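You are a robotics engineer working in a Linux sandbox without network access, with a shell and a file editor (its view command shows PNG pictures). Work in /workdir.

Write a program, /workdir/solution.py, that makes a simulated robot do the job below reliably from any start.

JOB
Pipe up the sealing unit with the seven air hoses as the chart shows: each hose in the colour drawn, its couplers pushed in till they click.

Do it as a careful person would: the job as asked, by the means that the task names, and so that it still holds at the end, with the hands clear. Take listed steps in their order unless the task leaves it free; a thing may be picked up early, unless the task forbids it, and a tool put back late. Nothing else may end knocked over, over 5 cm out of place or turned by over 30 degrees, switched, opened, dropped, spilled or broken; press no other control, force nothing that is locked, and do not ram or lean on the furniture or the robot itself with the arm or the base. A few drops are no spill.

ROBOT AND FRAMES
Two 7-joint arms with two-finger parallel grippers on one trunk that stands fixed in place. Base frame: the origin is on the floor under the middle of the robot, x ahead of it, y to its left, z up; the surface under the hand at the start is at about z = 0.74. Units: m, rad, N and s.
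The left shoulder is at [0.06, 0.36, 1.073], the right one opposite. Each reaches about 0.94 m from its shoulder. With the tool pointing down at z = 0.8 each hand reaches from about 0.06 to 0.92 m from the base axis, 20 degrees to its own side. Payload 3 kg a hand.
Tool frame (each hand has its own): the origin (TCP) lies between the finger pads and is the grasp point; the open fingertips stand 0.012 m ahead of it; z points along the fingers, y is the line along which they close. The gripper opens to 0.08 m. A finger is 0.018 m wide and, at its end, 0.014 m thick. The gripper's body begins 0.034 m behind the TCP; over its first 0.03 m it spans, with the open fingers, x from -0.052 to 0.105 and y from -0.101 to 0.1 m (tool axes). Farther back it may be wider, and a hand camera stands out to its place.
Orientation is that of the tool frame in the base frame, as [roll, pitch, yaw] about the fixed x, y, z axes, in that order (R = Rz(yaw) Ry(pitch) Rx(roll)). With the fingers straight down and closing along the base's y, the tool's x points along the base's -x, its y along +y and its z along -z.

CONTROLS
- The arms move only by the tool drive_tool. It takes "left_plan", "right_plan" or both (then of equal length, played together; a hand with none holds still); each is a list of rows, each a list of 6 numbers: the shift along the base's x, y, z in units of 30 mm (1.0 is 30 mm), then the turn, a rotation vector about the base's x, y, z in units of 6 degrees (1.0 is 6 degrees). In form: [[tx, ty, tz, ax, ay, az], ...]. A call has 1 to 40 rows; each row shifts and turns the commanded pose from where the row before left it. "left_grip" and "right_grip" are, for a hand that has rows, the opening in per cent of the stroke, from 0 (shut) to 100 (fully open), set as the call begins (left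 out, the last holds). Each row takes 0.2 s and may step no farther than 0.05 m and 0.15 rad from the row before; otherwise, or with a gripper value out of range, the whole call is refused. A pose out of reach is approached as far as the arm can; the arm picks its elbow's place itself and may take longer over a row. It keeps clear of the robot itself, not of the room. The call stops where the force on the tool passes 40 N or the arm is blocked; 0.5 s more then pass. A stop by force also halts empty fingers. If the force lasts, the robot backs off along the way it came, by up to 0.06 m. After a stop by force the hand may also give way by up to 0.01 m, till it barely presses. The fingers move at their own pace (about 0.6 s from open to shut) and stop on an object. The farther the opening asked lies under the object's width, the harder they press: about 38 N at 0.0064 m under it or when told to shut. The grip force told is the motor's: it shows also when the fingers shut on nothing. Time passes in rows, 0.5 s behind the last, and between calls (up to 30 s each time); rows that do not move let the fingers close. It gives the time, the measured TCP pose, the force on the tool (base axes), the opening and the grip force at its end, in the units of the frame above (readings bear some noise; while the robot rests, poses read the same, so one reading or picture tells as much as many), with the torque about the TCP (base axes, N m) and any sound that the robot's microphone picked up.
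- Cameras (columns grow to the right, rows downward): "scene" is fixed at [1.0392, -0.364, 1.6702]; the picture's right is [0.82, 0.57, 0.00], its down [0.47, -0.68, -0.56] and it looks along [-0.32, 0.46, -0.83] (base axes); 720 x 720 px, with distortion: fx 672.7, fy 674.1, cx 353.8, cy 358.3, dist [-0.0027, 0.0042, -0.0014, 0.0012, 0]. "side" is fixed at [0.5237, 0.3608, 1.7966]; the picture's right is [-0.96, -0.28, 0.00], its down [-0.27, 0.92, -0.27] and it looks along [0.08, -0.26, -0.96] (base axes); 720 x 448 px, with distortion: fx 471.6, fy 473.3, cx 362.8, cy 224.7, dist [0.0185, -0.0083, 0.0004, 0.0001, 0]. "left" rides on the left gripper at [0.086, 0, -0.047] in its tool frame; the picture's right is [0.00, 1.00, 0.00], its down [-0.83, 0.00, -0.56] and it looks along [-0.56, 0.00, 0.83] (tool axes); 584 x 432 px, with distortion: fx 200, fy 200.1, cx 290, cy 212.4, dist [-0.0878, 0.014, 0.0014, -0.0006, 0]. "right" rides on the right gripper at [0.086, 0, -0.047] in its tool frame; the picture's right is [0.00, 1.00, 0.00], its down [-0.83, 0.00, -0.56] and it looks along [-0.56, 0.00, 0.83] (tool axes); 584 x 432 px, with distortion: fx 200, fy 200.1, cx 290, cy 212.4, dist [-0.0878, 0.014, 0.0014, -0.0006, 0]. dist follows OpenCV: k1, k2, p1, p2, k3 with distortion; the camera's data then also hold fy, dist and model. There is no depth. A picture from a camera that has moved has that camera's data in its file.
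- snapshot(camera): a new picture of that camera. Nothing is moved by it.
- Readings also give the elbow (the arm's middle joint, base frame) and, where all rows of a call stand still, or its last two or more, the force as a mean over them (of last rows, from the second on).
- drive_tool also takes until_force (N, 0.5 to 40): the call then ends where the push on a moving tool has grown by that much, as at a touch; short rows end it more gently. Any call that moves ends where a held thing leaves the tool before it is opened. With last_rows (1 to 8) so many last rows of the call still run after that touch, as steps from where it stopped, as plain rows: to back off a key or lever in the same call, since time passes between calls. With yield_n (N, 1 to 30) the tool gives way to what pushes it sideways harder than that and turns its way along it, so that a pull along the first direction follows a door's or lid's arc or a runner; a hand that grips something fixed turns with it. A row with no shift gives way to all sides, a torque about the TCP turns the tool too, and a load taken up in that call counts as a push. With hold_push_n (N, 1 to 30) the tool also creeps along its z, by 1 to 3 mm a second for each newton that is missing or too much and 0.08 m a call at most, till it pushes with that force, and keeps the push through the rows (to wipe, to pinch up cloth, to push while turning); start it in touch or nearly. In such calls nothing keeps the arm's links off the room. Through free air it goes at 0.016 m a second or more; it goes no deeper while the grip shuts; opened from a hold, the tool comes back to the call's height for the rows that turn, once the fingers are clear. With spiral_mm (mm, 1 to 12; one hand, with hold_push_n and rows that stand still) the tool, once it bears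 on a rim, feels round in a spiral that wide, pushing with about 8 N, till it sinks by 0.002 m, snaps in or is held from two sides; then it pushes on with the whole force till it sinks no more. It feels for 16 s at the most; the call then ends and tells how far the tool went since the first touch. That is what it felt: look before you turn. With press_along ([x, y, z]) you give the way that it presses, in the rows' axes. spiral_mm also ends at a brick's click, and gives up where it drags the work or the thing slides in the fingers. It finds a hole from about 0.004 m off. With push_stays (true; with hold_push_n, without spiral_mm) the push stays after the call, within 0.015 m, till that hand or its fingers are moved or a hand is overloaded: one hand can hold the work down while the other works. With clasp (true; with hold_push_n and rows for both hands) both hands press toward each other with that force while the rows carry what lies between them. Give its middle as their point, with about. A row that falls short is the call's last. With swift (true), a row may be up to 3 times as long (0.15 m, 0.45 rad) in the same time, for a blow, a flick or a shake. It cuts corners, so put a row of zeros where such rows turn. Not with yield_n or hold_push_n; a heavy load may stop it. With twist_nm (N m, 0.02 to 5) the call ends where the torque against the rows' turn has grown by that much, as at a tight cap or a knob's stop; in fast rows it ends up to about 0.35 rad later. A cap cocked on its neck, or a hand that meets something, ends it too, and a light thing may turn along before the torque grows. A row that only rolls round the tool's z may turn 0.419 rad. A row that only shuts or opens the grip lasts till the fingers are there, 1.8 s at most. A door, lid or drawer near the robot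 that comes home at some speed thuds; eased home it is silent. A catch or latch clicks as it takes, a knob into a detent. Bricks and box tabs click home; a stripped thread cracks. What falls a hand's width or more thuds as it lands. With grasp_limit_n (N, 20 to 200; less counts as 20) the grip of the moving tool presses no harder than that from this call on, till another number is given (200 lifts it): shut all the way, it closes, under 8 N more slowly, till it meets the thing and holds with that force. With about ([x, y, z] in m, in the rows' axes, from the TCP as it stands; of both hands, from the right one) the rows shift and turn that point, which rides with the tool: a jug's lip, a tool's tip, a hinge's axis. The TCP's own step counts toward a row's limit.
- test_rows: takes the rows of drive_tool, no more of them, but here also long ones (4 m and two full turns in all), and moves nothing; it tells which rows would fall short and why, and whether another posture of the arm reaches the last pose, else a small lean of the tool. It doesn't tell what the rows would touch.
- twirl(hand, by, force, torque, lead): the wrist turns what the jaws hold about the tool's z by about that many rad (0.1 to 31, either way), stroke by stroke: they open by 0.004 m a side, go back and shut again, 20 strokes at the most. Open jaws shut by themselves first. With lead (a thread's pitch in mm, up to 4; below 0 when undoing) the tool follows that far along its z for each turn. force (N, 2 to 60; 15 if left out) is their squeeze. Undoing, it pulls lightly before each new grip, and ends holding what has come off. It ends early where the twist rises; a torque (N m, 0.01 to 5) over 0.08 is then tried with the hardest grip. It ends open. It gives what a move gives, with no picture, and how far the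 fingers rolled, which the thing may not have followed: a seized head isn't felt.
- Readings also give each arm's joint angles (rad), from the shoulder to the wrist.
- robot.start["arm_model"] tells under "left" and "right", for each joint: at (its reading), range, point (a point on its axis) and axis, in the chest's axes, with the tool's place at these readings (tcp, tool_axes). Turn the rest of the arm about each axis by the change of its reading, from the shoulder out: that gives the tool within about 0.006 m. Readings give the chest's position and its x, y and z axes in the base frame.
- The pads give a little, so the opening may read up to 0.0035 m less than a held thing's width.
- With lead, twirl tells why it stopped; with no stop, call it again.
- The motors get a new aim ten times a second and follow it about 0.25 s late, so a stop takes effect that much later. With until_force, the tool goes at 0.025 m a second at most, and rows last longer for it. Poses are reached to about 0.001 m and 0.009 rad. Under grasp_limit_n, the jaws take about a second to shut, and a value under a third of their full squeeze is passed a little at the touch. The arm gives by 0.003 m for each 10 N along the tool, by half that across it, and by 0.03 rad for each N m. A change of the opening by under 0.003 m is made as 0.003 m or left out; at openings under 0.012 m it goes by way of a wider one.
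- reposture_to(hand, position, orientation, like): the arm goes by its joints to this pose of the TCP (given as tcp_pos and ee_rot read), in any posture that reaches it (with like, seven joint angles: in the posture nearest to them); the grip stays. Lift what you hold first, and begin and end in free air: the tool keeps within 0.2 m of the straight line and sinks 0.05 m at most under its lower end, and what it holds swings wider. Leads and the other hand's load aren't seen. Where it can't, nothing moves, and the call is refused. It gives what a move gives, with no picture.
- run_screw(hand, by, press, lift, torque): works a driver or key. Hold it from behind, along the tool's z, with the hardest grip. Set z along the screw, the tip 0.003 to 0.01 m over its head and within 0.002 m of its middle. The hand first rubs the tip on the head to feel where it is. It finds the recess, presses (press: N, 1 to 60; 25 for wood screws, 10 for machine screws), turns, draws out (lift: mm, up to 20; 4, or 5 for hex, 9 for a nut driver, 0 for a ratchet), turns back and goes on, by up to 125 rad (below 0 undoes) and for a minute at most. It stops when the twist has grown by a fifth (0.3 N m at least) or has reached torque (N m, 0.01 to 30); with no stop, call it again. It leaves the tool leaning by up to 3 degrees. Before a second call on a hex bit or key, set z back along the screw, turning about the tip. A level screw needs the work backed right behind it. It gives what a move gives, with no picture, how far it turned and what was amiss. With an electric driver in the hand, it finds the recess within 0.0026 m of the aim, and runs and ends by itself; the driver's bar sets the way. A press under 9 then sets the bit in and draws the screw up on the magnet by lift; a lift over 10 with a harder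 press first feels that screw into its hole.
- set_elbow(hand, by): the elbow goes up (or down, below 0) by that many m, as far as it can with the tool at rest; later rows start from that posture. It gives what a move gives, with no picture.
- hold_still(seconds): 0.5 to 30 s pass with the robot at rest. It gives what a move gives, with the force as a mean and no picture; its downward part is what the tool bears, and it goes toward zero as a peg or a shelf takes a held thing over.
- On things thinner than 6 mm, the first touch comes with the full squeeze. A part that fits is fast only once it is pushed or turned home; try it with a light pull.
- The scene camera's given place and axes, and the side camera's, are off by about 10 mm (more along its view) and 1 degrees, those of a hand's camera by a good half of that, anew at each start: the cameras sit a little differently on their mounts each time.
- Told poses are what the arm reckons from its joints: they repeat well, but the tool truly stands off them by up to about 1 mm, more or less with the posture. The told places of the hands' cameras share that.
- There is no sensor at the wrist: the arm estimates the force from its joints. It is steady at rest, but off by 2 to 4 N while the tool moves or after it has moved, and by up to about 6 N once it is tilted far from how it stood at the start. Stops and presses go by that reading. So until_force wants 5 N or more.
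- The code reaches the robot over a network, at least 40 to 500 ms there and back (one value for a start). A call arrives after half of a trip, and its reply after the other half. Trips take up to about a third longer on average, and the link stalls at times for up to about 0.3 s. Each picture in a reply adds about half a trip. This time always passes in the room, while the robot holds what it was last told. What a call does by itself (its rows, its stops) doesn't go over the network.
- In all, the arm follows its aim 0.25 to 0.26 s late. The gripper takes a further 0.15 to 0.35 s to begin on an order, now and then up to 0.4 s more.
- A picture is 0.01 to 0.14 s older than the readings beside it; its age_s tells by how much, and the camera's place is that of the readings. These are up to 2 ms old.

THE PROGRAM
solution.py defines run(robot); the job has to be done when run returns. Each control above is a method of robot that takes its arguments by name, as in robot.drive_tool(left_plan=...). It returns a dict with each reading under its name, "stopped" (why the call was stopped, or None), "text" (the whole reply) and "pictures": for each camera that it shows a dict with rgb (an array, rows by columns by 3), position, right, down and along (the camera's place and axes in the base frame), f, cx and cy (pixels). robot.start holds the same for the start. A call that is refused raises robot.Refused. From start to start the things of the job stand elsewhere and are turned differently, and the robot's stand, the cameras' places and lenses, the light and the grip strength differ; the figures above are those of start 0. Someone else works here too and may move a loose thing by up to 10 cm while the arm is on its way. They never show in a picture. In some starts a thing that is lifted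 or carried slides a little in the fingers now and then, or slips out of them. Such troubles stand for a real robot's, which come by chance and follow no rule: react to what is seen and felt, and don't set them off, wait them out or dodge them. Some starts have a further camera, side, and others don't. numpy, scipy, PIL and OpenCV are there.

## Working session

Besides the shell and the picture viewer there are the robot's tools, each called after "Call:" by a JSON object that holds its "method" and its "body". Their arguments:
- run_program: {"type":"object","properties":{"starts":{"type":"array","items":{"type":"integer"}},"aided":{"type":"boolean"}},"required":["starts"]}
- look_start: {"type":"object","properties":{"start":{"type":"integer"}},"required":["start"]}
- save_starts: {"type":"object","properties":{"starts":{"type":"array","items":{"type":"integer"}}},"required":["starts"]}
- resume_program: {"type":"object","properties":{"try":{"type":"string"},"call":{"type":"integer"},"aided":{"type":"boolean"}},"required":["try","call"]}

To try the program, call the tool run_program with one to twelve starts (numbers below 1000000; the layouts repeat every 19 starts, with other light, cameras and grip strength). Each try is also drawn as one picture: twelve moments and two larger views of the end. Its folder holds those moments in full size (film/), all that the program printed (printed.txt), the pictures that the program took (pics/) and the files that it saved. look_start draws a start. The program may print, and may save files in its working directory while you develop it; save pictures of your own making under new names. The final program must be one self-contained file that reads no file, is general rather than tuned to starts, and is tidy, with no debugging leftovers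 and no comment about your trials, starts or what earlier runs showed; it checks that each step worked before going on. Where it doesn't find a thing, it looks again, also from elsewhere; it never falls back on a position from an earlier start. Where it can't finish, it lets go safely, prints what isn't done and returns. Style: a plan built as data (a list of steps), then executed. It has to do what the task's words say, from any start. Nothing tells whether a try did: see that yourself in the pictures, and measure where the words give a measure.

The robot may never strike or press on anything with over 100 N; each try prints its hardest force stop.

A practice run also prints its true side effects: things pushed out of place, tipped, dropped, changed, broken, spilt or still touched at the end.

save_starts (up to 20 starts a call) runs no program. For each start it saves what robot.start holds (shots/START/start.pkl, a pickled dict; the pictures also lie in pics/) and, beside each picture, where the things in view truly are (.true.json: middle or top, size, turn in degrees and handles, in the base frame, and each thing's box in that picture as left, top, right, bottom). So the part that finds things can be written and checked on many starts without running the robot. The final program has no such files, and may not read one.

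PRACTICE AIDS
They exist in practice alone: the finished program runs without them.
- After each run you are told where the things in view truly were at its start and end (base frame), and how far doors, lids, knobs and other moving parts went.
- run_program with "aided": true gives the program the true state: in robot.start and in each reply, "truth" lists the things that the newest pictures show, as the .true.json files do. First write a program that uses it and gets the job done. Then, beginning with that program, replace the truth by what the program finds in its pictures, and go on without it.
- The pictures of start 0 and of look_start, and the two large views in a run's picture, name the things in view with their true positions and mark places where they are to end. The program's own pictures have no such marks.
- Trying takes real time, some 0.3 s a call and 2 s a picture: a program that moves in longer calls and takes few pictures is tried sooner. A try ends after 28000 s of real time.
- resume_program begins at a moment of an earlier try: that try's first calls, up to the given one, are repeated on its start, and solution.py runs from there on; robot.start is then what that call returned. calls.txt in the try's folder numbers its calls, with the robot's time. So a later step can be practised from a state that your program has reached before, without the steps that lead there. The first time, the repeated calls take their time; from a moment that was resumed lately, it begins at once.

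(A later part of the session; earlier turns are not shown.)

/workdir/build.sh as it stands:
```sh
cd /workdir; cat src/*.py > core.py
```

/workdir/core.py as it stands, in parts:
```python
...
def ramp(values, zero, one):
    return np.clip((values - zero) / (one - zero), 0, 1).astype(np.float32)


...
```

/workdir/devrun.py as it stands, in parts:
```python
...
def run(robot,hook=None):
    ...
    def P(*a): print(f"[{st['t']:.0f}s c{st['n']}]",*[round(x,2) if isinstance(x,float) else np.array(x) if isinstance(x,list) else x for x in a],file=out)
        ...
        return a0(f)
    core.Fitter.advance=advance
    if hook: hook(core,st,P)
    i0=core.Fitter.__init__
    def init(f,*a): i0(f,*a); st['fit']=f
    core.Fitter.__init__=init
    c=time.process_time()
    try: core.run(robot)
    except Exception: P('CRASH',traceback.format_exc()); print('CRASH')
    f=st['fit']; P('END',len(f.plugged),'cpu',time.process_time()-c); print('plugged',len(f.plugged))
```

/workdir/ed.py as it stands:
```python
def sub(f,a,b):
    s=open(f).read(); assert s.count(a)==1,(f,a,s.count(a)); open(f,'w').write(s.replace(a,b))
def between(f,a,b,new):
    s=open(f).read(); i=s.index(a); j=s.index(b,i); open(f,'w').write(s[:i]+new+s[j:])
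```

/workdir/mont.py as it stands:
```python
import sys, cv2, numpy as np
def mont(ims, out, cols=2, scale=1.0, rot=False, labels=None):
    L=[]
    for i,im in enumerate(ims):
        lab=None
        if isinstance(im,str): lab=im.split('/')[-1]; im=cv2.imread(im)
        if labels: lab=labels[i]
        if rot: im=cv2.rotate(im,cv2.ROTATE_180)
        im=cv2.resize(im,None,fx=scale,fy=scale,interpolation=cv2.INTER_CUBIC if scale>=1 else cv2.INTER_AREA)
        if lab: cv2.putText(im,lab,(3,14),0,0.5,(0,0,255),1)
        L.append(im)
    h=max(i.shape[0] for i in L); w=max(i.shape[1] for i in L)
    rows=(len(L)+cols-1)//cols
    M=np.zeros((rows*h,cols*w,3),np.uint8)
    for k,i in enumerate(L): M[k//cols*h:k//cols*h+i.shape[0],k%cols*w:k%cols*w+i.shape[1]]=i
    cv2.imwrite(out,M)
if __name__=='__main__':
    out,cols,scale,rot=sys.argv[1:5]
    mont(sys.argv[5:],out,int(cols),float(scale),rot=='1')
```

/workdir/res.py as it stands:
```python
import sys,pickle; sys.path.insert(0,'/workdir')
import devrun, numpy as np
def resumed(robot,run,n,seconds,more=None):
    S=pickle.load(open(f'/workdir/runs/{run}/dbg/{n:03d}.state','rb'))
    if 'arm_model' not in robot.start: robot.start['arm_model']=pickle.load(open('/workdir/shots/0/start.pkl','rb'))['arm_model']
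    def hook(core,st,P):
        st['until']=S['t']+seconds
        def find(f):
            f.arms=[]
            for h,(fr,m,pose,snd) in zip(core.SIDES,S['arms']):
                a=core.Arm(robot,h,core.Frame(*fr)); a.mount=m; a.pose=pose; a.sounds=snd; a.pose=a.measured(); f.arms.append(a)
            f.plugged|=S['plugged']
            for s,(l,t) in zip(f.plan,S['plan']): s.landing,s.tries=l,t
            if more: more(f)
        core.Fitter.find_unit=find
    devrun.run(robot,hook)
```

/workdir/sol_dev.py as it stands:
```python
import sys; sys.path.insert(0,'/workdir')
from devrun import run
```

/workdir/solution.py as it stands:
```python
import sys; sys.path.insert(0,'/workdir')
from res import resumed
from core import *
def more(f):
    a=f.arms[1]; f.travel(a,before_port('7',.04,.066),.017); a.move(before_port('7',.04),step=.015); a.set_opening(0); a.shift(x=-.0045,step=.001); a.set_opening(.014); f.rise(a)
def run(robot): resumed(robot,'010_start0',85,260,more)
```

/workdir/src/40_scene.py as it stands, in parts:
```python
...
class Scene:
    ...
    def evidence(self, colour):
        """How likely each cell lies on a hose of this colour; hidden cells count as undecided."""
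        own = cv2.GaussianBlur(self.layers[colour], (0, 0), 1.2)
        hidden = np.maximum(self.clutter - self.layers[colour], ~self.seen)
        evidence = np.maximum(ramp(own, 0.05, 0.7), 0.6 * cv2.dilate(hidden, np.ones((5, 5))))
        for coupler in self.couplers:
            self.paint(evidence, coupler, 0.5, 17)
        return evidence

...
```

```bash
cd /workdir; sed 's/  */ /g' runs/015_start0/out.txt | cut -c1-190 | awk 'NR<62 || !/ \. /'; python3 mont.py v/a.jpg 2 0.6 0 runs/015_start0/dbg/*.jpg
```

```text
[200s c1] . l 11 [-0.2007 0.4993 0.2707 0.0224 0.2292] err [-0.7 -0.7 0.7 0. 0.2] F [ 0.8 1.1 -0.2] w 0.0188 0.1 
[203s c2] . r 12 [-0.0399 -0.0897 0.1155 0.146 10.0268] err [ 0.1 0.3 -0.1 0.1 0. ] F [1. 0.7 1. ] w 0.0171 0.1 
[205s c3] . r 7 [-0.0403 -0.0899 0.0495 0.0314 10.0268] err [-0.3 0.1 -0.1 0. 0. ] F [-0.3 0.5 0.4] w 0.0171 0.0 
[206s c4] . r 1 [-0.0403 -0.09 0.0496 0.0314 10.0841] err [-0.3 -0. 0. 0. 0.1] F [ 0. -0.1 0.7] w 0.0056 37.7 
[208s c5] . r 7 [-0.0416 -0.0903 0.0504 -0.1511 10.1986] err [ 3.2 -0.3 0.8 -0.2 0.1] F [ 8.9 -0.1 -0.5] w 0.0056 38.0 
[210s c6] . r 1 [-0.0416 -0.0902 0.0504 -0.2657 10.1986] err [ 3.2 -0.2 0.8 -0.3 0.1] F [ 0.3 -0.1 -0.5] w 0.0137 0.0 
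[212s c7] . r 4 [-0.0448 -0.0908 0.1241 -0.1511 10.0841] err [-3.2 -0.6 -0.9 0.1 -0.1] F [ 0.3 0.5 -0.1] w 0.0137 0.1 
[214s c8] . r 7 [ -0.1355 0.0519 0.2201 -0.0938 -11.9175] err [-0.5 1.1 0.1 -0.1 0.1] F [-1.2 0.3 1.3] w 0.0801 0.0 
[214s c9] trying again: the free end of the black hose from 1 to B2 is not in sight
[222s c10] . r 14 [-0.1993 -0.5008 0.2704 0.2606 0. ] err [ 0.7 -0.8 0.4 0.3 0. ] F [-0.7 0.4 -0.2] w 0.0801 0.1 
[224s c11] . l 8 [ -0.1346 0.2245 0.2196 0.0224 -12.0894] err [ 0.4 -0.2 -0.4 0. -0.1] F [1.1 2.3 0. ] w 0.0801 0.0 
[224s c12] MOVE l black shift 1 cost 1.23 hold 0.57 31 [ -0.321 0.164 -12. ] -> [-0.23 0.15]
[231s c13] . l 7 [ -0.2923 0.1581 0.1156 -12.1922 10.0268] err [-0.7 0.6 0.6 -0.2 0. ] F [-0.8 1.3 -0.2] w 0.014 0.0 
[239s c15] . l 5 [ -0.3201 0.1643 0.0407 -11.7911 9.9122] err [ 0.6 0.2 -0.9 0.2 -0.1] F [-1.8 2.2 -1.5] w 0.014 0.0 
[241s c16] . l 10 [ -0.3205 0.1634 0.0144 -11.8484 10.2559] err [ 0.2 -0.7 0.8 0.2 0.3] F [-0.9 2.8 -1.1] w 0.014 0.1 
[243s c17] . l 1 [ -0.3204 0.1634 0.0145 -11.8484 10.2559] err [ 0.3 -0.7 0.9 0.2 0.3] F [-0.8 3. -1. ] w 0.0025 38.0 
[245s c18] . l 6 [ -0.2375 0.179 0.1001 -12.2495 9.9122] err [-1. 0.7 0.1 -0.2 -0.1] F [ 0.3 2. -1.7] w 0.0025 37.7 
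[249s c19] . l 19 [ -0.2356 0.1781 0.174 -11.8484 9.9122] err [ 0.9 -0.2 -1. 0.2 -0.1] F [-1.9 0.2 -1. ] w 0.0025 38.5 
[251s c20] . l 6 [ -0.2306 0.1497 0.1818 -12.3641 10.1986] err [-0.6 -0.3 -0.2 -0.4 0.2] F [ 0.1 -0.9 -0.6] w 0.0025 37.9 
[255s c21] . l 14 [ -0.2298 0.1499 0.1415 -11.8484 9.7976] err [ 0.2 -0.1 -0.5 0.2 -0.2] F [-0.9 1.3 0.9] w 0.0025 37.4 
[257s c22] . l 10 [ -0.089 0.1205 0.0299 -11.7911 9.7976] err [ 0.1 0.5 -0.1 0.2 -0.2] F [-0.1 0.2 -0.2] w 0.0025 38.5 
[259s c23] . l 1 [ -0.089 0.1205 0.0298 -11.7911 9.7976] err [ 0.1 0.5 -0.2 0.2 -0.2] F [-0.2 0.3 -0.4] w 0.0134 0.1 
[260s c24] . l 5 [ -0.0895 0.1204 0.1257 -11.8484 9.9122] err [-0.5 -0.1 0.7 -0.1 0.1] F [ 0.5 2.8 -2. ] w 0.0134 0.0 
[262s c25] . l 6 [ -0.1346 0.208 0.2193 -0.1601 -11.7456] err [ 0.4 -0.3 -0.7 -0.2 0.3] F [0.7 2.2 1.6] w 0.0801 0.0 
[262s c26] MOVE l black 1 1 cost 0.18 hold 0.15 None [ -0.179 0.122 -137.75 ] -> [-0.179 0.122]
[272s c27] . l 21 [ -0.2015 0.1017 0.1155 -137.5554 9.5684] err [ 0.2 -0.2 0.5 0.2 -0.4] F [ 0.2 2.3 -1. ] w 0.0221 0.1 
[280s c29] . l 5 [ -0.1798 0.1217 0.0426 -139.4461 10.4278] err [-0.3 0.5 -0. -0.2 0.4] F [1. 0. 1.2] w 0.0221 0.1 
[282s c30] . l 10 [ -0.1788 0.1215 0.0144 -139.5034 9.9122] err [ 0.7 0.3 -0.2 -0.3 -0.1] F [0.3 1.1 1.1] w 0.0221 0.0 
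[284s c31] . l 1 [ -0.1789 0.1214 0.0144 -138.9878 9.9122] err [ 0.6 0.2 -0.2 0.3 -0.1] F [0. 1. 0.7] w 0.0129 37.6 
[289s c32] . l 25 [-0.0606 0.0897 0.0902 -0.3893 9.9695] err [-0.6 -0.3 0.6 -0.4 -0. ] F [0.6 1.8 0.6] w 0.0129 38.0 
[291s c33] . l 5 [-0.0338 0.0904 0.0503 0.1943 9.7976] err [ 0.2 0.4 0.5 0.2 -0.2] F [-1.7 1.5 -0.5] w 0.0129 38.2 
[296s c34] . l 4 [-0.0157 0.0897 0.0495 0.3089 8.1933] err [18.3 -0.3 -0.3 0.3 -1.8] F [-0.4 1.1 -1. ] w 0.0129 37.9 the left tool went since the first touch: [0.0076, -0.0001, 0.0001] | hea
[296s c34] black hose from 1 to B2: clicked into port 1
[297s c35] . l 1 [-0.0157 0.0897 0.0495 0.3089 8.1933] err [0. 0. 0. 0. 0.] F [-0.5 1.3 0.1] w 0.0179 0.0 
[299s c36] . l 4 [-0.0149 0.0903 0.1242 0.3089 8.1933] err [ 0.8 0.6 -0.8 0. 0. ] F [-1.5 1.6 -1.8] w 0.0179 0.1 
[301s c37] . l 8 [ -0.1349 0.3297 0.2199 0.137 -11.9175] err [ 0.1 -0.3 -0.1 0.1 0.1] F [1.3 2.3 0.1] w 0.0801 0.0 
[304s c39] . l 9 [ -0.135 0.0002 0.2201 -0.1601 -12.2613] err [-0. 0.2 0.1 -0.2 -0.3] F [0.5 0.9 1.9] w 0.0801 0.0 
[308s c41] . l 13 [-0.2003 0.4998 0.2701 -0.0349 0.1146] err [-0.3 -0.2 0.1 -0. 0.1] F [ 0.1 2. -0.2] w 0.0801 0.1 
[309s c42] . r 6 [ -0.1353 -0.3286 0.2196 -0.2657 -11.9748] err [-0.3 1.4 -0.4 -0.3 0. ] F [-0.3 1.2 1. ] w 0.0801 0.0 
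[309s c43] MOVE r blue shift 0 cost 0.58 hold 0.01 52 [-0.015 -0.455 5.719] -> [-0.2 -0.27]
[323s c44] . r 7 [ 0.0158 -0.4527 0.1156 6.0475 9.9122] err [ 0.5 -0.9 0.6 0.3 -0.1] F [-0.4 2. -0.3] w 0.0162 0.0 
[327s c46] . r 5 [-0.0143 -0.4558 0.0409 5.5318 9.9122] err [ 0.1 -0. -0.7 -0.2 -0.1] F [0.8 0.7 1.6] w 0.0162 0.1 
[329s c47] . r 10 [-0.0149 -0.4557 0.0141 5.9329 10.0268] err [-0.5 0.1 0.5 0.2 0. ] F [-0.5 1.7 1.8] w 0.016 0.0 
[331s c48] . r 1 [-0.015 -0.4557 0.0141 5.9329 10.0268] err [-0.6 0.1 0.5 0.2 0. ] F [-0.3 1.5 1.1] w 0.0028 38.3 
[333s c49] . r 10 [-0.0794 -0.2418 0.1833 5.4745 9.9122] err [ 0.6 -0.1 -0.7 -0.2 -0.1] F [ 0.6 1. -0.8] w 0.0028 37.8 
[338s c50] . r 19 [-0.0806 -0.242 0.2585 5.9329 9.9122] err [-0.6 -0.3 -0.5 0.2 -0.1] F [1.2 1.3 0.1] w 0.0028 38.2 
[340s c51] . r 9 [-0.2009 -0.2701 0.2661 5.5318 10.3705] err [-0.9 -0.1 0.1 -0.2 0.4] F [ 0.3 -0.2 0.6] w 0.0028 38.1 
[344s c52] . r 14 [-0.1988 -0.2695 0.226 5.5318 9.683 ] err [ 1.2 0.5 0. -0.2 -0.3] F [-0.1 0.5 0.1] w 0.0028 37.9 
[348s c53] . r 15 [-0.1672 -0.4837 0.0295 6.0475 10.3705] err [-0.2 -0.7 -0.5 0.3 0.4] F [2.1 0. 1. ] w 0.0028 37.4 
[349s c54] . r 1 [-0.1672 -0.4835 0.0296 6.0475 10.3132] err [-0.2 -0.5 -0.4 0.3 0.3] F [2.2 0. 0.9] w 0.0129 0.0 
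[351s c55] . r 5 [-0.1681 -0.4837 0.125 6.0475 10.3705] err [-0.9 -0.2 0. 0. 0.1] F [ 0.3 -0.1 0.5] w 0.0129 0.1 
[353s c56] . r 6 [ -0.1338 -0.3301 0.2199 -0.1511 -11.9748] err [ 1.2 -0.1 -0.1 -0.2 0. ] F [0.6 0.2 0.8] w 0.0798 0.1 
[355s c58] . r 9 [ -0.1355 0.0006 0.2192 -0.0832 -12.3186] err [-0.5 0.6 -0.8 -0.1 -0.3] F [-0.5 -0.2 0.3] w 0.0798 0.0 
[359s c60] . r 13 [-0.2006 -0.5014 0.2697 0.2606 0.2292] err [-0.6 -1.4 -0.3 0.3 0.2] F [0. 1.7 0.4] w 0.0798 0.0 
[361s c61] . l 6 [ -0.1352 0.3292 0.22 -0.0349 -12.3186] err [-0.2 -0.8 -0. -0. -0.3] F [ 0.4 3.5 -0.4] w 0.0801 0.1 
[361s c62] MOVE r black shift 0 cost 1.92 hold 0.01 52 [-0.028 -0.368 5.83 ] -> [-0.23 -0. ]
[375s c63] . l 6 [-0.2002 0.5005 0.2705 0.2516 0.1719] err [-0.2 0.5 0.5 0.3 0.2] F [ 0.7 -0.3 -0.2] w 0.0801 0.1 
[377s c64] . r 8 [ 0.002 -0.3645 0.1155 5.5318 9.7976] err [ 0.7 0.4 0.5 -0.3 -0.2] F [-0.2 0.2 0.4] w 0.0162 0.1 
[381s c66] . r 5 [-0.0287 -0.3671 0.0412 6.162 9.9122] err [-0.1 0.4 -0.4 0.3 -0.1] F [ 0.9 0.6 -0.1] w 0.0162 0.0 
[384s c67] . r 10 [-0.0288 -0.3677 0.0143 5.6464 9.9122] err [-0.2 -0.2 0.7 -0.2 -0.1] F [0.2 0.5 1. ] w 0.0162 0.1 
[385s c68] . r 1 [-0.0288 -0.3676 0.0146 5.6464 9.9122] err [-0.2 -0.1 1. -0.2 -0.1] F [0.2 0.8 1.5] w 0.0025 37.8 
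[416s c82] MOVE r black C2 0 cost 1.93 hold 0.14 None [ -0.269 -0.017 106.25 ] -> [-0.222 0.015]
[467s c95] black hose from 6 to C2: clicked into port C2
[470s c97] CRASH Traceback (most recent call last):
 File "/workdir/devrun.py", line 61, in run
 try: core.run(robot)
 ~~~~~~~~^^^^^^^
 File "/workdir/core.py", line 1327, in run
 fitter.execute()
 ~~~~~~~~~~~~~~^^
 File "/workdir/core.py", line 1311, in execute
 if not self.advance():
 ~~~~~~~~~~~~^^
 File "/workdir/devrun.py", line 53, in advance
 if os.path.exists('/workdir/ABORT') or st['t']>st.get('until',2500): raise KeyError('abort')
 ^^^^^^^^^^^^^^^^^^^^^^^
KeyError: 'abort'

[470s c97] END 5 cpu 62.05
```

View /workdir/v/a.jpg

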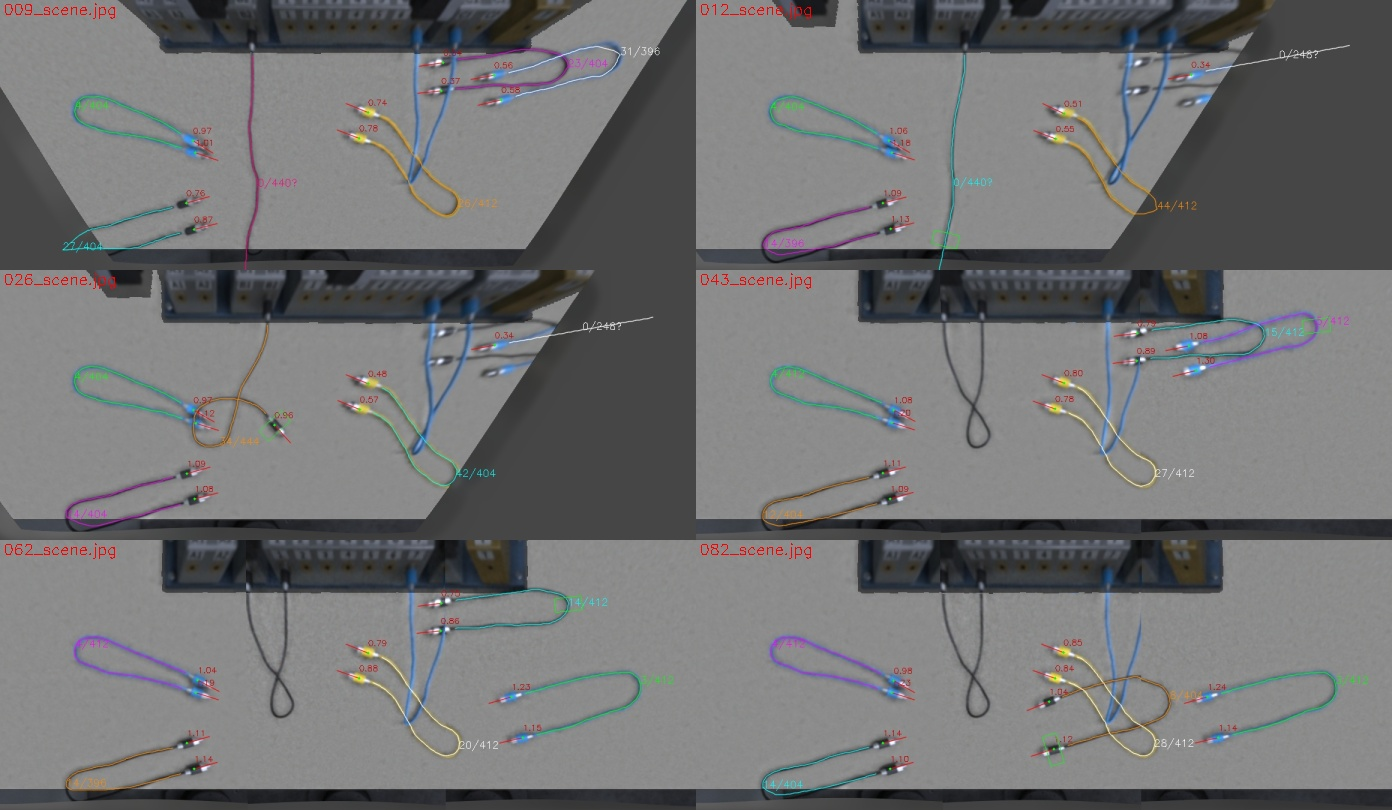

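```bash
cd /workdir; python3 - <<'E'
from ed import *
sub('src/40_scene.py',"""        own = cv2.GaussianBlur(self.layers[colour], (0, 0), 1.2)
""","""        own = ramp(cv2.GaussianBlur(self.layers[colour], (0, 0), 1.2), 0.05,
                   0.4 if colour == "yellow" else 0.65)
""")
sub('src/40_scene.py',"np.maximum(ramp(own, 0.05, 0.7), ","np.maximum(own, ")
sub('devrun.py',"    except Exception:","    except InterruptedError: P('ABORTED'); print('aborted')\n    except Exception:")
sub('devrun.py',"raise KeyError('abort')","raise InterruptedError")
E
sh build.sh; sed -i 's/x=-.0045/x=-.007/; s/f.rise(a)$/f.rise(a); f.doubtful|={"7","C1"}/; s/85,260/85,25/' solution.py
```

```text
(no output)
```

Call:
{"method": "resume_program", "body": {"try": "010_start0", "call": 85}}

```text
start 0: the program ran to its end; ended at 253 s after 28 calls; force stops 0; side effects: none; picture: runs/016_start0/film.png
truly, at the start (base frame, m): black air hose middle [0.445, 0.377, 0.743]; black coupler middle [0.458, 0.251, 0.747], turned -164.0 degrees; black coupler middle [0.501, 0.264, 0.747], turned -164.0 degrees; blue air hose middle [0.616, -0.251, 0.743]; blue coupler middle [0.553, -0.141, 0.747], turned -169.0 degrees; blue coupler middle [0.595, -0.126, 0.747], turned 124.0 degrees; black air hose middle [0.716, 0.278, 0.743]; black coupler middle [0.681, 0.156, 0.747], turned 0.0 degrees; black coupler middle [0.726, 0.151, 0.747], turned 153.0 degrees; blue air hose middle [0.637, 0.373, 0.743]; blue coupler middle [0.576, 0.262, 0.747], turned 137.0 degrees; blue coupler middle [0.619, 0.248, 0.747], turned 136.0 degrees; yellow air hose middle [0.55, -0.108, 0.743]; yellow coupler middle [0.61, -0.014, 0.747], turned 147.0 degrees; yellow coupler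 middle [0.652, -0.029, 0.747], turned 130.0 degrees; black air hose middle [0.724, -0.274, 0.743]
truly, at the end (base frame, m): black air hose middle [0.445, 0.377, 0.743]; black coupler middle [0.458, 0.251, 0.747], turned -164.0 degrees; black coupler middle [0.501, 0.264, 0.747], turned -164.0 degrees; blue air hose middle [0.62, -0.108, 0.758]; blue coupler middle [0.748, -0.144, 0.782], turned 90.0 degrees; blue coupler middle [0.737, -0.085, 0.749], turned 118.0 degrees; black air hose middle [0.525, 0.157, 0.738]; black coupler middle [0.747, 0.145, 0.781], turned -91.0 degrees; black coupler middle [0.388, 0.173, 0.615], turned -148.0 degrees; blue air hose middle [0.634, 0.368, 0.743]; blue coupler middle [0.602, 0.254, 0.747], turned -16.0 degrees; yellow air hose middle [0.554, -0.114, 0.743]; yellow coupler middle [0.609, -0.014, 0.747], turned 26.0 degrees; yellow coupler middle [0.652, -0.029, 0.747], turned 156.0 degrees; black air hose middle [0.724, -0.274, 0.743]; black coupler middle [0.687, -0.15, 0.747], turned 12.0 degrees
aborted
plugged 2
```

```bash
cd /workdir; sed 's/  */ /g' runs/016_start0/out.txt | cut -c1-230 | head -24; cp sol_dev.py solution.py
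```

```text
[200s c1] . l 11 [-0.2007 0.5001 0.2704 -0.0349 0.2292] err [-0.7 0.1 0.4 -0. 0.2] F [ 0.5 1.1 -0.4] w 0.0188 0.1 
[203s c2] . r 12 [-0.0406 -0.0898 0.1152 -0.0259 9.7976] err [-0.6 0.2 -0.4 -0. -0.2] F [0.9 0.7 1.4] w 0.0171 0.0 
[205s c3] . r 7 [-0.0393 -0.0902 0.0499 -0.0259 10.1986] err [ 0.7 -0.2 0.3 -0. 0.2] F [-0.5 0.3 0.5] w 0.0171 0.0 
[206s c4] . r 1 [-0.0393 -0.0902 0.0499 -0.0259 10.1986] err [ 0.7 -0.2 0.3 -0. 0.2] F [-0.5 -0.3 0.5] w 0.0059 37.6 
[209s c5] . r 9 [-0.0458 -0.0898 0.0502 -0.2657 10.3132] err [ 0.5 0.4 0.3 -0.2 0.1] F [ 4.3 -1. 1. ] w 0.0059 38.0 
[210s c6] . r 1 [-0.0466 -0.0898 0.0499 0.3752 10.3132] err [-0.3 0.4 0. 0.4 0.1] F [ 1. 0.7 -0.7] w 0.014 0.1 heard: pop
[212s c7] . r 4 [-0.0464 -0.0902 0.125 0.0314 10.3132] err [ 0.2 -0.4 0. -0.3 -0. ] F [0.1 0.5 0.1] w 0.014 0.1 
[212s c7] FEEL C1
[213s c8] . r 4 [-0.0401 -0.1446 0.116 0.0314 10.0268] err [-0.1 0.4 0.4 0. 0. ] F [ 1.1 1.2 -0.4] w 0.0168 0.1 
[215s c9] . r 3 [-0.0401 -0.1459 0.0728 0.0314 10.0268] err [-0.1 -0.9 -0.8 0. 0. ] F [ 0.3 -0.1 -1.1] w 0.0168 0.1 
[217s c10] . r 9 [-0.0397 -0.1435 0.05 0.146 9.9122] err [ 0.3 1.5 0.4 0.1 -0.1] F [-0.7 -0.1 -0.5] w 0.0168 0.1 
[219s c11] . r 1 [-0.0399 -0.1437 0.0499 0.146 9.7976] err [ 0.1 1.3 0.3 0.1 -0.2] F [-1.3 -0.8 -0.4] w 0.0059 38.2 
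[222s c12] . r 18 [-0.0399 -0.1438 0.0494 -0.0365 9.2246] err [-14. -0.1 -0.5 -0.2 -0.6] F [-5.2 -1.4 0.2] w 0.0059 37.5 stopped in row 13 (right hand): the force on the tool changed by as much as was asked; the commanded pose now
[224s c13] . r 1 [-0.0399 -0.1439 0.0494 -0.0938 9.2819] err [-0. -0.1 0. -0.1 0.1] F [-1.1 0.3 0.1] w 0.0129 0.0 
[226s c14] . r 4 [-0.0397 -0.1441 0.125 -0.0832 9.683 ] err [ 0.2 -0.2 0. 0. 0.4] F [ 0.1 -0.3 -0.8] w 0.0129 0.0 
[226s c14] FEEL 7
[227s c15] . r 4 [-0.0394 -0.0903 0.1156 0.0314 9.9122] err [ 0.6 -0.3 0. 0. -0.1] F [ 0.7 0.8 -0.6] w 0.0168 0.1 
[228s c16] . r 3 [-0.0401 -0.0899 0.0742 -0.0259 10.4278] err [-0.1 0.1 0.6 -0. 0.4] F [1.8 0.3 1.1] w 0.0168 0.0 
[231s c17] . r 9 [-0.0399 -0.0899 0.0487 -0.1511 10.1414] err [ 0.1 0.1 -0.9 -0.2 0.1] F [1.1 0.1 0.2] w 0.0168 0.0 
[232s c18] . r 1 [-0.0399 -0.0899 0.0488 -0.0365 9.683 ] err [ 0.1 0.1 -0.8 -0. -0.3] F [0.7 0.1 0.5] w 0.0 29.8 
[232s c18] port 7 is not plugged
[234s c19] . r 1 [-0.0399 -0.0898 0.0488 -0.0365 9.683 ] err [0. 0.1 0. 0. 0. ] F [0.7 0.1 0.5] w 0.0129 0.1 
[235s c20] . r 4 [-0.0407 -0.0894 0.1255 0.0314 9.7976] err [-0.8 0.4 0.5 0.1 0.1] F [0.6 0.5 0.3] w 0.0129 0.1 
[235s c20] FEEL B2
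```

```bash
cd /workdir; ls; cat build.sh; sh build.sh; wc -l core.py; cat solution.py; cat devrun.py
```

```text
FINALSURVEY
__pycache__
build.sh
cal.pkl
core.py
det.pkl
dev.py
devrun.py
ed.py
exp.py
exp_head.py
ins.py
ld.py
lv.py
mont.py
pics
res.py
runs
see_old.txt
shots
sol_dev.py
solution.py
src
start0
t1.py
t10.py
t11.py
t12.py
t13.py
t14.py
t15.py
t16.py
t17.py
t18.py
t2.py
t3.py
t4.py
t5.py
t6.py
t7.py
t8.py
t9.py
truth.pkl
v
cd /workdir; cat src/*.py > core.py
1336 core.py
import sys; sys.path.insert(0,'/workdir')
from devrun import run
"""wraps core with logging"""
import sys,os,pickle,time,importlib.util,shutil,builtins,traceback
sys.path.insert(0,'/workdir')
import numpy as np, cv2
cv2.setNumThreads(1)
np.set_printoptions(precision=3,suppress=True,linewidth=200)
import core, dev
def run(robot,hook=None):
    shutil.copy('/workdir/core.py','core_used.txt')
    out=open('out.txt','w',buffering=1); st={'t':0,'n':0,'k':0}; os.makedirs('dbg',exist_ok=True)
    def P(*a): print(f"[{st['t']:.0f}s c{st['n']}]",*[round(x,2) if isinstance(x,float) else np.array(x) if isinstance(x,list) else x for x in a],file=out)
    core.print=P
    d0=core.Arm.drive; e0=core.Arm.send
    def send(a,rows,opening,o):
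        r=e0(a,rows,opening,o); st['t']=a.reading['t']; st['n']+=1
        ex=[l[:130] for l in a.reading['text'].split('\n') if not l.startswith(('t:','left_','right_','chest','left joints','right joints','stops so far'))]
        m=a.measured(); e=m-st.pop('aim',a.pose); e[3]=core.wrap(e[3])
        P('   .',a.hand[0],len(rows),np.array2string(m,precision=4),'err',(e*[1e3,1e3,1e3,1,1]).round(1),'F',a.read('ft_force'),'w',a.read('gripper_width'),a.read('grip_force'),' | '.join(ex)); return r
    def drive(a,poses,*k,**o): st['aim']=np.array(poses[-1]); return d0(a,poses,*k,**o)
    core.Arm.drive=drive; core.Arm.send=send
    s0=core.Arm.snapshot
    def snapshot(a):
        p=s0(a); st['n']+=1
        pickle.dump((a.hand,{k:v for k,v in p.items() if k!='rgb'},np.r_[a.frame.origin,a.frame.yaw],a.mount,a.pose,sys._getframe(1).f_code.co_name+'/'+sys._getframe(2).f_code.co_name),open(f"dbg/{st['n']:03d}.pkl",'wb')); return p
    core.Arm.snapshot=snapshot
    h0=core.Scene.hoses
    def hoses(sc,*a,**k):
        H=h0(sc,*a,**k); st['im']=dev.sceneimg(sc,H); st['f']=f"dbg/{st['n']:03d}_scene.jpg"; cv2.imwrite(st['f'],st['im'][120:570,60:1220]); return H
    core.Scene.hoses=hoses
    v0=core.Fitter.survey
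    def survey(f,ys):
        sc=v0(f,ys)
        if sys._getframe(1).f_code.co_name=='inspect': cv2.imwrite('dbg/end.jpg',dev.sceneimg(sc)[120:570,60:1220])
        return sc
    core.Fitter.survey=survey
    t0=core.Fitter.take
    def take(f,hold,*a,**k):
        if 'im' in st:
            R=core.rectangle(hold.pose,hold.pose[3],-.01,.012,hold.opening/2+.014,.002)
            cv2.polylines(st['im'],[cv2.convexHull(np.array([dev.tpx(p) for p in R.reshape(-1,3)]))],True,(0,255,0),1); cv2.imwrite(st['f'],st['im'][120:570,60:1220])
        return t0(f,hold,*a,**k)
    core.Fitter.take=take
    p0=core.Fitter.perform
    def perform(f,step,m):
        P('MOVE',m.hold.arm.hand[0],step.colour,m.port or 'shift',len(f.plugged&set(step.ports)),'cost %.2f hold %.2f'%(m.cost,m.hold.cost),m.hold.point,m.hold.pose[[0,1,3]],'->',m.landing[:2]); return p0(f,step,m)
    core.Fitter.perform=perform
    fp=core.Fitter.feel_port
    def feel(f,p): P('FEEL',p); return fp(f,p)
    core.Fitter.feel_port=feel
    a0=core.Fitter.advance
    def advance(f):
        pickle.dump(dict(t=st['t'],plugged=f.plugged,plan=[(s.landing,s.tries) for s in f.plan],arms=[(np.r_[a.frame.origin,a.frame.yaw],a.mount,a.pose,a.sounds) for a in f.arms]),open(f"dbg/{st['n']:03d}.state",'wb'))
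        if os.path.exists('/workdir/ABORT') or st['t']>st.get('until',2500): raise InterruptedError
        return a0(f)
    core.Fitter.advance=advance
    if hook: hook(core,st,P)
    i0=core.Fitter.__init__
    def init(f,*a): i0(f,*a); st['fit']=f
    core.Fitter.__init__=init
    c=time.process_time()
    try: core.run(robot)
    except InterruptedError: P('ABORTED'); print('aborted')
    except Exception: P('CRASH',traceback.format_exc()); print('CRASH')
    f=st['fit']; P('END',len(f.plugged),'cpu',time.process_time()-c); print('plugged',len(f.plugged))
```

```bash
cd /workdir; cat src/00_head.py src/10_geom.py src/20_unit.py
```

```text
"""Pipe up the sealing unit with its seven air hoses.

Places are given in the unit's frame: the origin lies on the table under the mouth of port 4,
x points into the ports, y along the unit to the left, z up. Angles are in degrees.
"""
import itertools
import re
from dataclasses import dataclass, replace

import cv2
import numpy as np
from scipy import ndimage, optimize
from scipy.spatial.transform import Rotation

# The piping chart.
CHART = (("1", "B2", "black"), ("2", "B1", "blue"), ("3", "A2", "black"), ("4", "A1", "blue"),
         ("5", "T", "yellow"), ("6", "C2", "black"), ("7", "C1", "blue"))

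# The unit.
PORTS = {"A1": 0.27, "A2": 0.235, "B1": 0.18, "B2": 0.145, "1": 0.09, "2": 0.06, "3": 0.03,
         "4": 0.0, "5": -0.03, "6": -0.06, "7": -0.09, "C1": -0.145, "C2": -0.18, "T": -0.25}
PORT_HEIGHT = 0.042
BUTTONS = np.array([[0.045, 0.2525], [0.045, 0.1625], [0.045, -0.1625]])
BUTTON_HEIGHT = 0.086
UNIT_ENDS = (-0.275, 0.288)
UNIT_HEIGHT = 0.072
TABLE_Z = 0.74

UNIT_BOXES = (((-0.004, 0.12), (-0.297, 0.307), (0.0, 0.009)),
              ((-0.002, 0.11), UNIT_ENDS, (0.0, 0.09)))
TABLE = ((-0.335, 0.15), (-0.6, 0.6))

# The hoses. A coupler's parts: from and to along its axis, radius, and whether it is coloured.
COLOURS = ("black", "blue", "yellow")
HOSE_LENGTH = 0.415
TRACE_STEP = 0.004
SLEEVE_RADIUS = 0.007
COUPLER_PARTS = ((-0.042, -0.018, 0.002, True), (-0.018, -0.009, 0.0036, False),
                 (-0.009, 0.009, SLEEVE_RADIUS, True), (0.009, 0.017, 0.0065, False),
                 (0.017, 0.025, 0.002, False))

# The robot.
SIDES = {"left": 1, "right": -1}
SHOULDER = np.array([0.06, 0.36, 1.073])
STROKE = 0.08
PAD_CORNER = np.array([0.0087, 0.0499, 0.0092])

FINGER_SECTIONS = ((0.013, 0.010, -0.003, 0.015), (-0.006, 0.012, -0.003, 0.017),
                   (-0.036, 0.022, 0.008, 0.062))  # z, half width, and y beyond the opening
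ARM_STRETCH, WRIST_BACK, WRIST_OFFSET = 0.708, 0.207, 0.088
# The low parts of a hand that grasps at the table: from and to ahead of the TCP, half width.
HAND_PARTS = {"body": (-0.04, 0.028, 0.104), "camera": (-0.12, 0.0, 0.025), "box": (0.0, 0.047, 0.03)}

# Handling.
LEAN = 10.0
GRASP_HEIGHT = 0.0146
PINCH_HEIGHT = 0.0136
TRAVEL_HEIGHT = 0.125
HANG_LENGTH, HANG_OFFSET = 0.454, 0.045  # a hose held by a coupler: below and behind the TCP
PUSH_FORCE = 26.0
MOST_MOVES = 60

# Looking: poses of the left hand, and x, offset in y and tilt for views of the table.
CALIBRATION_POSES = ((-0.15, 0.24, 0.2, 0, -12), (-0.08, 0.17, 0.16, 0, 0),
                     (-0.05, 0.17, 0.14, 20, 30), (-0.08, 0.2, 0.12, -40, 15))
SURVEY_POSES = ((-0.135, 0.0, -12), (-0.135, 0.06, -12), (-0.135, -0.06, -12),
                (-0.2, 0.0, -8), (-0.09, 0.12, -16), (-0.09, -0.12, -16))


# ---------------------------------------------------------------- geometry and cameras

def wrap(angle):
    return (angle + 180.0) % 360.0 - 180.0


def heading(yaw):
    angle = np.radians(yaw)
    return np.stack([np.cos(angle), np.sin(angle), 0 * angle], -1)


def bearing(vector):
    return float(np.degrees(np.arctan2(vector[1], vector[0])))


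def distance(a, b):
    """Distance as seen from above."""
    return np.linalg.norm(np.asarray(a)[..., :2] - np.asarray(b)[..., :2], axis=-1)


def port_mouth(port):
    return np.array([0.0, PORTS[port], PORT_HEIGHT])


def grid(xs, ys, zs):
    """Points of an axis-parallel plane; one of the three arguments is a single number."""
    return np.stack(np.meshgrid(xs, ys, zs, indexing="ij"), -1).squeeze()


def peak(values):
    """Row and column of the highest value, to a fraction of a cell."""
    inner = values[1:-1, 1:-1]
    i, j = np.add(np.unravel_index(inner.argmax(), inner.shape), 1)
    return [k + np.clip((b - a) / max(4 * m - 2 * a - 2 * b, 1e-9), -1, 1)
            for k, (a, m, b) in ((i, values[i - 1:i + 2, j]), (j, values[i, j - 1:j + 2]))]


class Frame:
    """The unit's frame as it stands in the base frame."""

    def __init__(self, x=0.0, y=0.0, z=0.0, yaw=0.0):
        self.origin, self.yaw = np.array([x, y, z]), yaw
        self.axes = Rotation.from_euler("z", yaw, degrees=True).as_matrix()

    def from_base(self, point):
        return (np.asarray(point) - self.origin) @ self.axes

    def to_base(self, point):
        return np.asarray(point) @ self.axes.T + self.origin


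class View:
    """A picture with its camera's pose in a frame, corrected for the mounting error."""

    def __init__(self, picture, frame=Frame(), mount=np.zeros(6)):
        self.picture, self.frame = picture, frame
        u, _, v = np.linalg.svd(np.array([picture[k] for k in ("right", "down", "along")]).T)
        self.origin = frame.from_base(picture["position"] + u @ v @ mount[:3])
        self.axes = frame.axes.T @ u @ v @ Rotation.from_rotvec(mount[3:]).as_matrix()
        self.focal = np.array([picture["f"], picture.get("fy", picture["f"])])
        self.centre = np.array([picture["cx"], picture["cy"]])
        self.dist = np.array(picture.get("dist", np.zeros(5)), float)

    @property
    def rgb(self):
        return np.asarray(self.picture["rgb"], np.float32)

    def balanced(self):
        """The picture, scaled in each channel so that the table in front of the unit reads 1."""
        table = self.sample(self.rgb, grid(np.arange(-0.3, -0.02, 0.004),
                                           np.arange(-0.5, 0.5, 0.004), 0.0), np.nan)
        return self.rgb / np.nanmedian(table.reshape(-1, 3), 0)

    def from_tool(self, points):
        """Where points that ride on the camera's hand were when the picture was taken."""
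        return self.frame.from_base(self.picture["tcp"] + points @ self.picture["tool"].T)

    def faces(self, points):
        return (np.asarray(points) - self.origin) @ self.axes[:, 2] > 0.01

    def project(self, points):
        local = (np.asarray(points) - self.origin) @ self.axes
        depth = np.maximum(local[..., 2], 1e-3)
        x, y = np.clip(local[..., 0] / depth, -4, 4), np.clip(local[..., 1] / depth, -4, 4)
        k1, k2, p1, p2, k3 = self.dist
        r2 = x * x + y * y
        radial = 1 + r2 * (k1 + r2 * (k2 + r2 * k3))
        bent = np.stack([x * radial + 2 * p1 * x * y + p2 * (r2 + 2 * x * x),
                         y * radial + p1 * (r2 + 2 * y * y) + 2 * p2 * x * y], -1)
        return bent * self.focal + self.centre

    def rays(self, pixels):
        bent = (np.asarray(pixels, float).reshape(-1, 1, 2) - self.centre) / self.focal
        flat = cv2.undistortPointsIter(bent, np.eye(3), self.dist, None, None, (3, 40, 1e-9))
        return np.c_[flat.reshape(-1, 2), np.ones(len(flat))] @ self.axes.T

    def on_level(self, pixels, z):
        rays = self.rays(pixels)
        return self.origin + rays * ((z - self.origin[2]) / np.minimum(rays[:, 2:], -1e-6))

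    def sample(self, image, points, outside=0.0):
        """Values of an image that matches this picture, at a two-dimensional array of points."""
        pixels = self.project(points).astype(np.float32)
        return cv2.remap(image, pixels[..., 0], pixels[..., 1], cv2.INTER_LINEAR,
                         borderValue=(outside,) * 3)


# ---------------------------------------------------------------- finding the unit

def unit_from_buttons(picture):
    """Rough poses (x, y, yaw) of the unit, from the three red buttons on its cylinders."""
    view = View(picture)
    red, green, blue = cv2.split(cv2.GaussianBlur(view.rgb, (0, 0), 0.7))
    mask = (red > 1.7 * green) & (red > 1.7 * blue) & (red > 50)
    _, _, stats, middles = cv2.connectedComponentsWithStats(mask.astype(np.uint8))
    largest = [i + 1 for i in np.argsort(-stats[1:, 4])[:14] if stats[i + 1, 4] > 10]
    if len(largest) < 3:
        return []
    spots = view.on_level(middles[largest], TABLE_Z + BUTTON_HEIGHT)[:, :2]
    poses = []
    for triple in itertools.combinations(spots[np.argsort(-spots[:, 1])], 3):
        yaw = bearing(triple[0] - triple[2]) - 90
        origins = np.array(triple) - BUTTONS @ Frame(yaw=yaw).axes[:2, :2].T
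        if np.abs(origins - origins.mean(0)).max() < 0.02 and abs(yaw) < 45:
            poses.append([*origins.mean(0), yaw])
    return poses


def ring_mean(image, inner, outer):
    span = np.arange(-int(outer), int(outer) + 1)
    radius = np.hypot(*np.meshgrid(span, span))
    kernel = ((radius >= inner) & (radius <= outer)).astype(np.float32)
    return cv2.filter2D(image, -1, kernel / kernel.sum())


def find_ports(view, doubt):
    """Pixels of the open ports (dark holes in brass rings), sought within doubt of their places."""
    cell = 0.0005
    rgb = cv2.GaussianBlur(130 * view.balanced(), (0, 0), 0.5)
    grey = rgb.mean(2)
    brass = (rgb[..., 0] - rgb[..., 2]) / (rgb[..., 0] + rgb[..., 2] + 10)
    ys = np.arange(UNIT_ENDS[0] - doubt, UNIT_ENDS[1] + doubt, cell)
    zs = PORT_HEIGHT + np.arange(-doubt - 0.01, doubt + 0.01, cell)
    rows = {port: int(round((y - ys[0]) / cell)) for port, y in PORTS.items()}
    slack = int(doubt / cell)
    best = None
    for x in np.arange(-doubt, doubt + 1e-6, 0.004):
        plane = grid(x, ys, zs)
        light, tint = view.sample(grey, plane), view.sample(brass, plane)
        hole = 1 - (cv2.GaussianBlur(light, (0, 0), 3) + 1) / (ring_mean(light, 9, 14) + 1)
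        ring = ring_mean(np.clip((tint - 0.01) / 0.12, 0, 1), 9, 14)
        score = np.clip(hole, 0, 0.5) * np.clip(2.5 * ring - 1.5, 0, 1)
        spread = cv2.dilate(score, np.ones((9, 9)))
        comb = cv2.blur(sum(spread[r - slack:r + slack + 1] for r in rows.values()), (9, 9))
        if best is None or comb.max() > best[0]:
            best = (comb.max(), x, score, light, np.unravel_index(comb.argmax(), comb.shape))
    _, x, score, light, (shift, column) = best
    dark = -cv2.GaussianBlur(light, (0, 0), 3)
    found = {}
    for port, row in rows.items():
        top, left = row + shift - slack - 7, max(column - 7, 0)
        window = np.s_[top:top + 15, left:left + 15]
        if score[window].max() > 0.2:
            i, j = peak(dark[window])
            found[port] = view.project([x, ys[0] + (top + i) * cell, zs[0] + (left + j) * cell])
    return found


def find_pad_corners(pictures):
    """Pixels of the outer tip corners of the open gripper's black pads, from several pictures."""
    brightest = np.max([View(picture).rgb.mean(2) for picture in pictures], 0)
    view, corners = View(pictures[0]), {}
    for side in (1, -1):
        guess = view.project(view.from_tool(PAD_CORNER * [1, side, 1]))
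        left, top = np.round(guess).astype(int) - 50
        patch = cv2.GaussianBlur(brightest[top:top + 101, left:left + 101], (0, 0), 0.8)[:, ::side]
        pad, around = np.percentile(patch, [2, 25])
        dark = np.clip((0.5 * (pad + around) - patch) / (0.5 * (around - pad)) + 0.5, 0, 1)
        kernel = np.full((13, 13), -1.0, np.float32)
        kernel[6:, :7] = 0.0
        kernel[7:, :6] = 1.0
        kernel[6, 6] = -0.5
        match = cv2.filter2D(dark.astype(np.float32), -1, kernel)
        if match.max() > 24:
            i, j = peak(match)
            corners[side] = np.array([left + 50 + side * (j - 50), top + i])
    return corners


def calibrate(pictures, frame):
    """Fit the unit's frame and a hand camera's mounting error to the ports and pads it saw."""
    corners = find_pad_corners(pictures)
    spread = np.r_[0.05, 0.05, 0.01, 5.0, [0.007] * 3, [0.012] * 3,
                   np.tile([0.0003] * 3 + [0.001] * 3, len(pictures))]
    prior = np.r_[frame.origin, frame.yaw, np.zeros(len(spread) - 4)]

    def misfit(scaled, sightings):
        values = prior + scaled * spread
        errors, pads = [], {side: [] for side in corners}
        for picture, ports, jitter in zip(pictures, sightings, values[10:].reshape(-1, 6)):
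            view = View(picture, Frame(*values[:4]), values[4:10] + jitter)
            errors += [(view.project(port_mouth(p)) - pixel) / 0.15 for p, pixel in ports.items()]
            view = View(picture, mount=values[4:10])
            for side in corners:
                pads[side].append(view.project(view.from_tool(PAD_CORNER * [1, side, 1])))
        errors += [(np.mean(pads[side], 0) - pixel) / 0.5 for side, pixel in corners.items()]
        return np.concatenate([*errors, scaled])

    scaled = np.zeros(len(spread))
    for doubt in (0.028, 0.004):
        values = prior + scaled * spread
        sightings = [find_ports(View(picture, Frame(*values[:4]), values[4:10]), doubt)
                     for picture in pictures]
        for loss in ("linear", "soft_l1"):
            fit = optimize.least_squares(misfit, scaled, args=(sightings,), loss=loss, f_scale=3,
                                         max_nfev=25)
            scaled = fit.x
    values = prior + scaled * spread
    sound = sum(len(ports) >= 4 for ports in sightings) >= 3 and np.median(np.abs(fit.fun)) < 1.5
    return Frame(*values[:4]), values[4:10], sound
```

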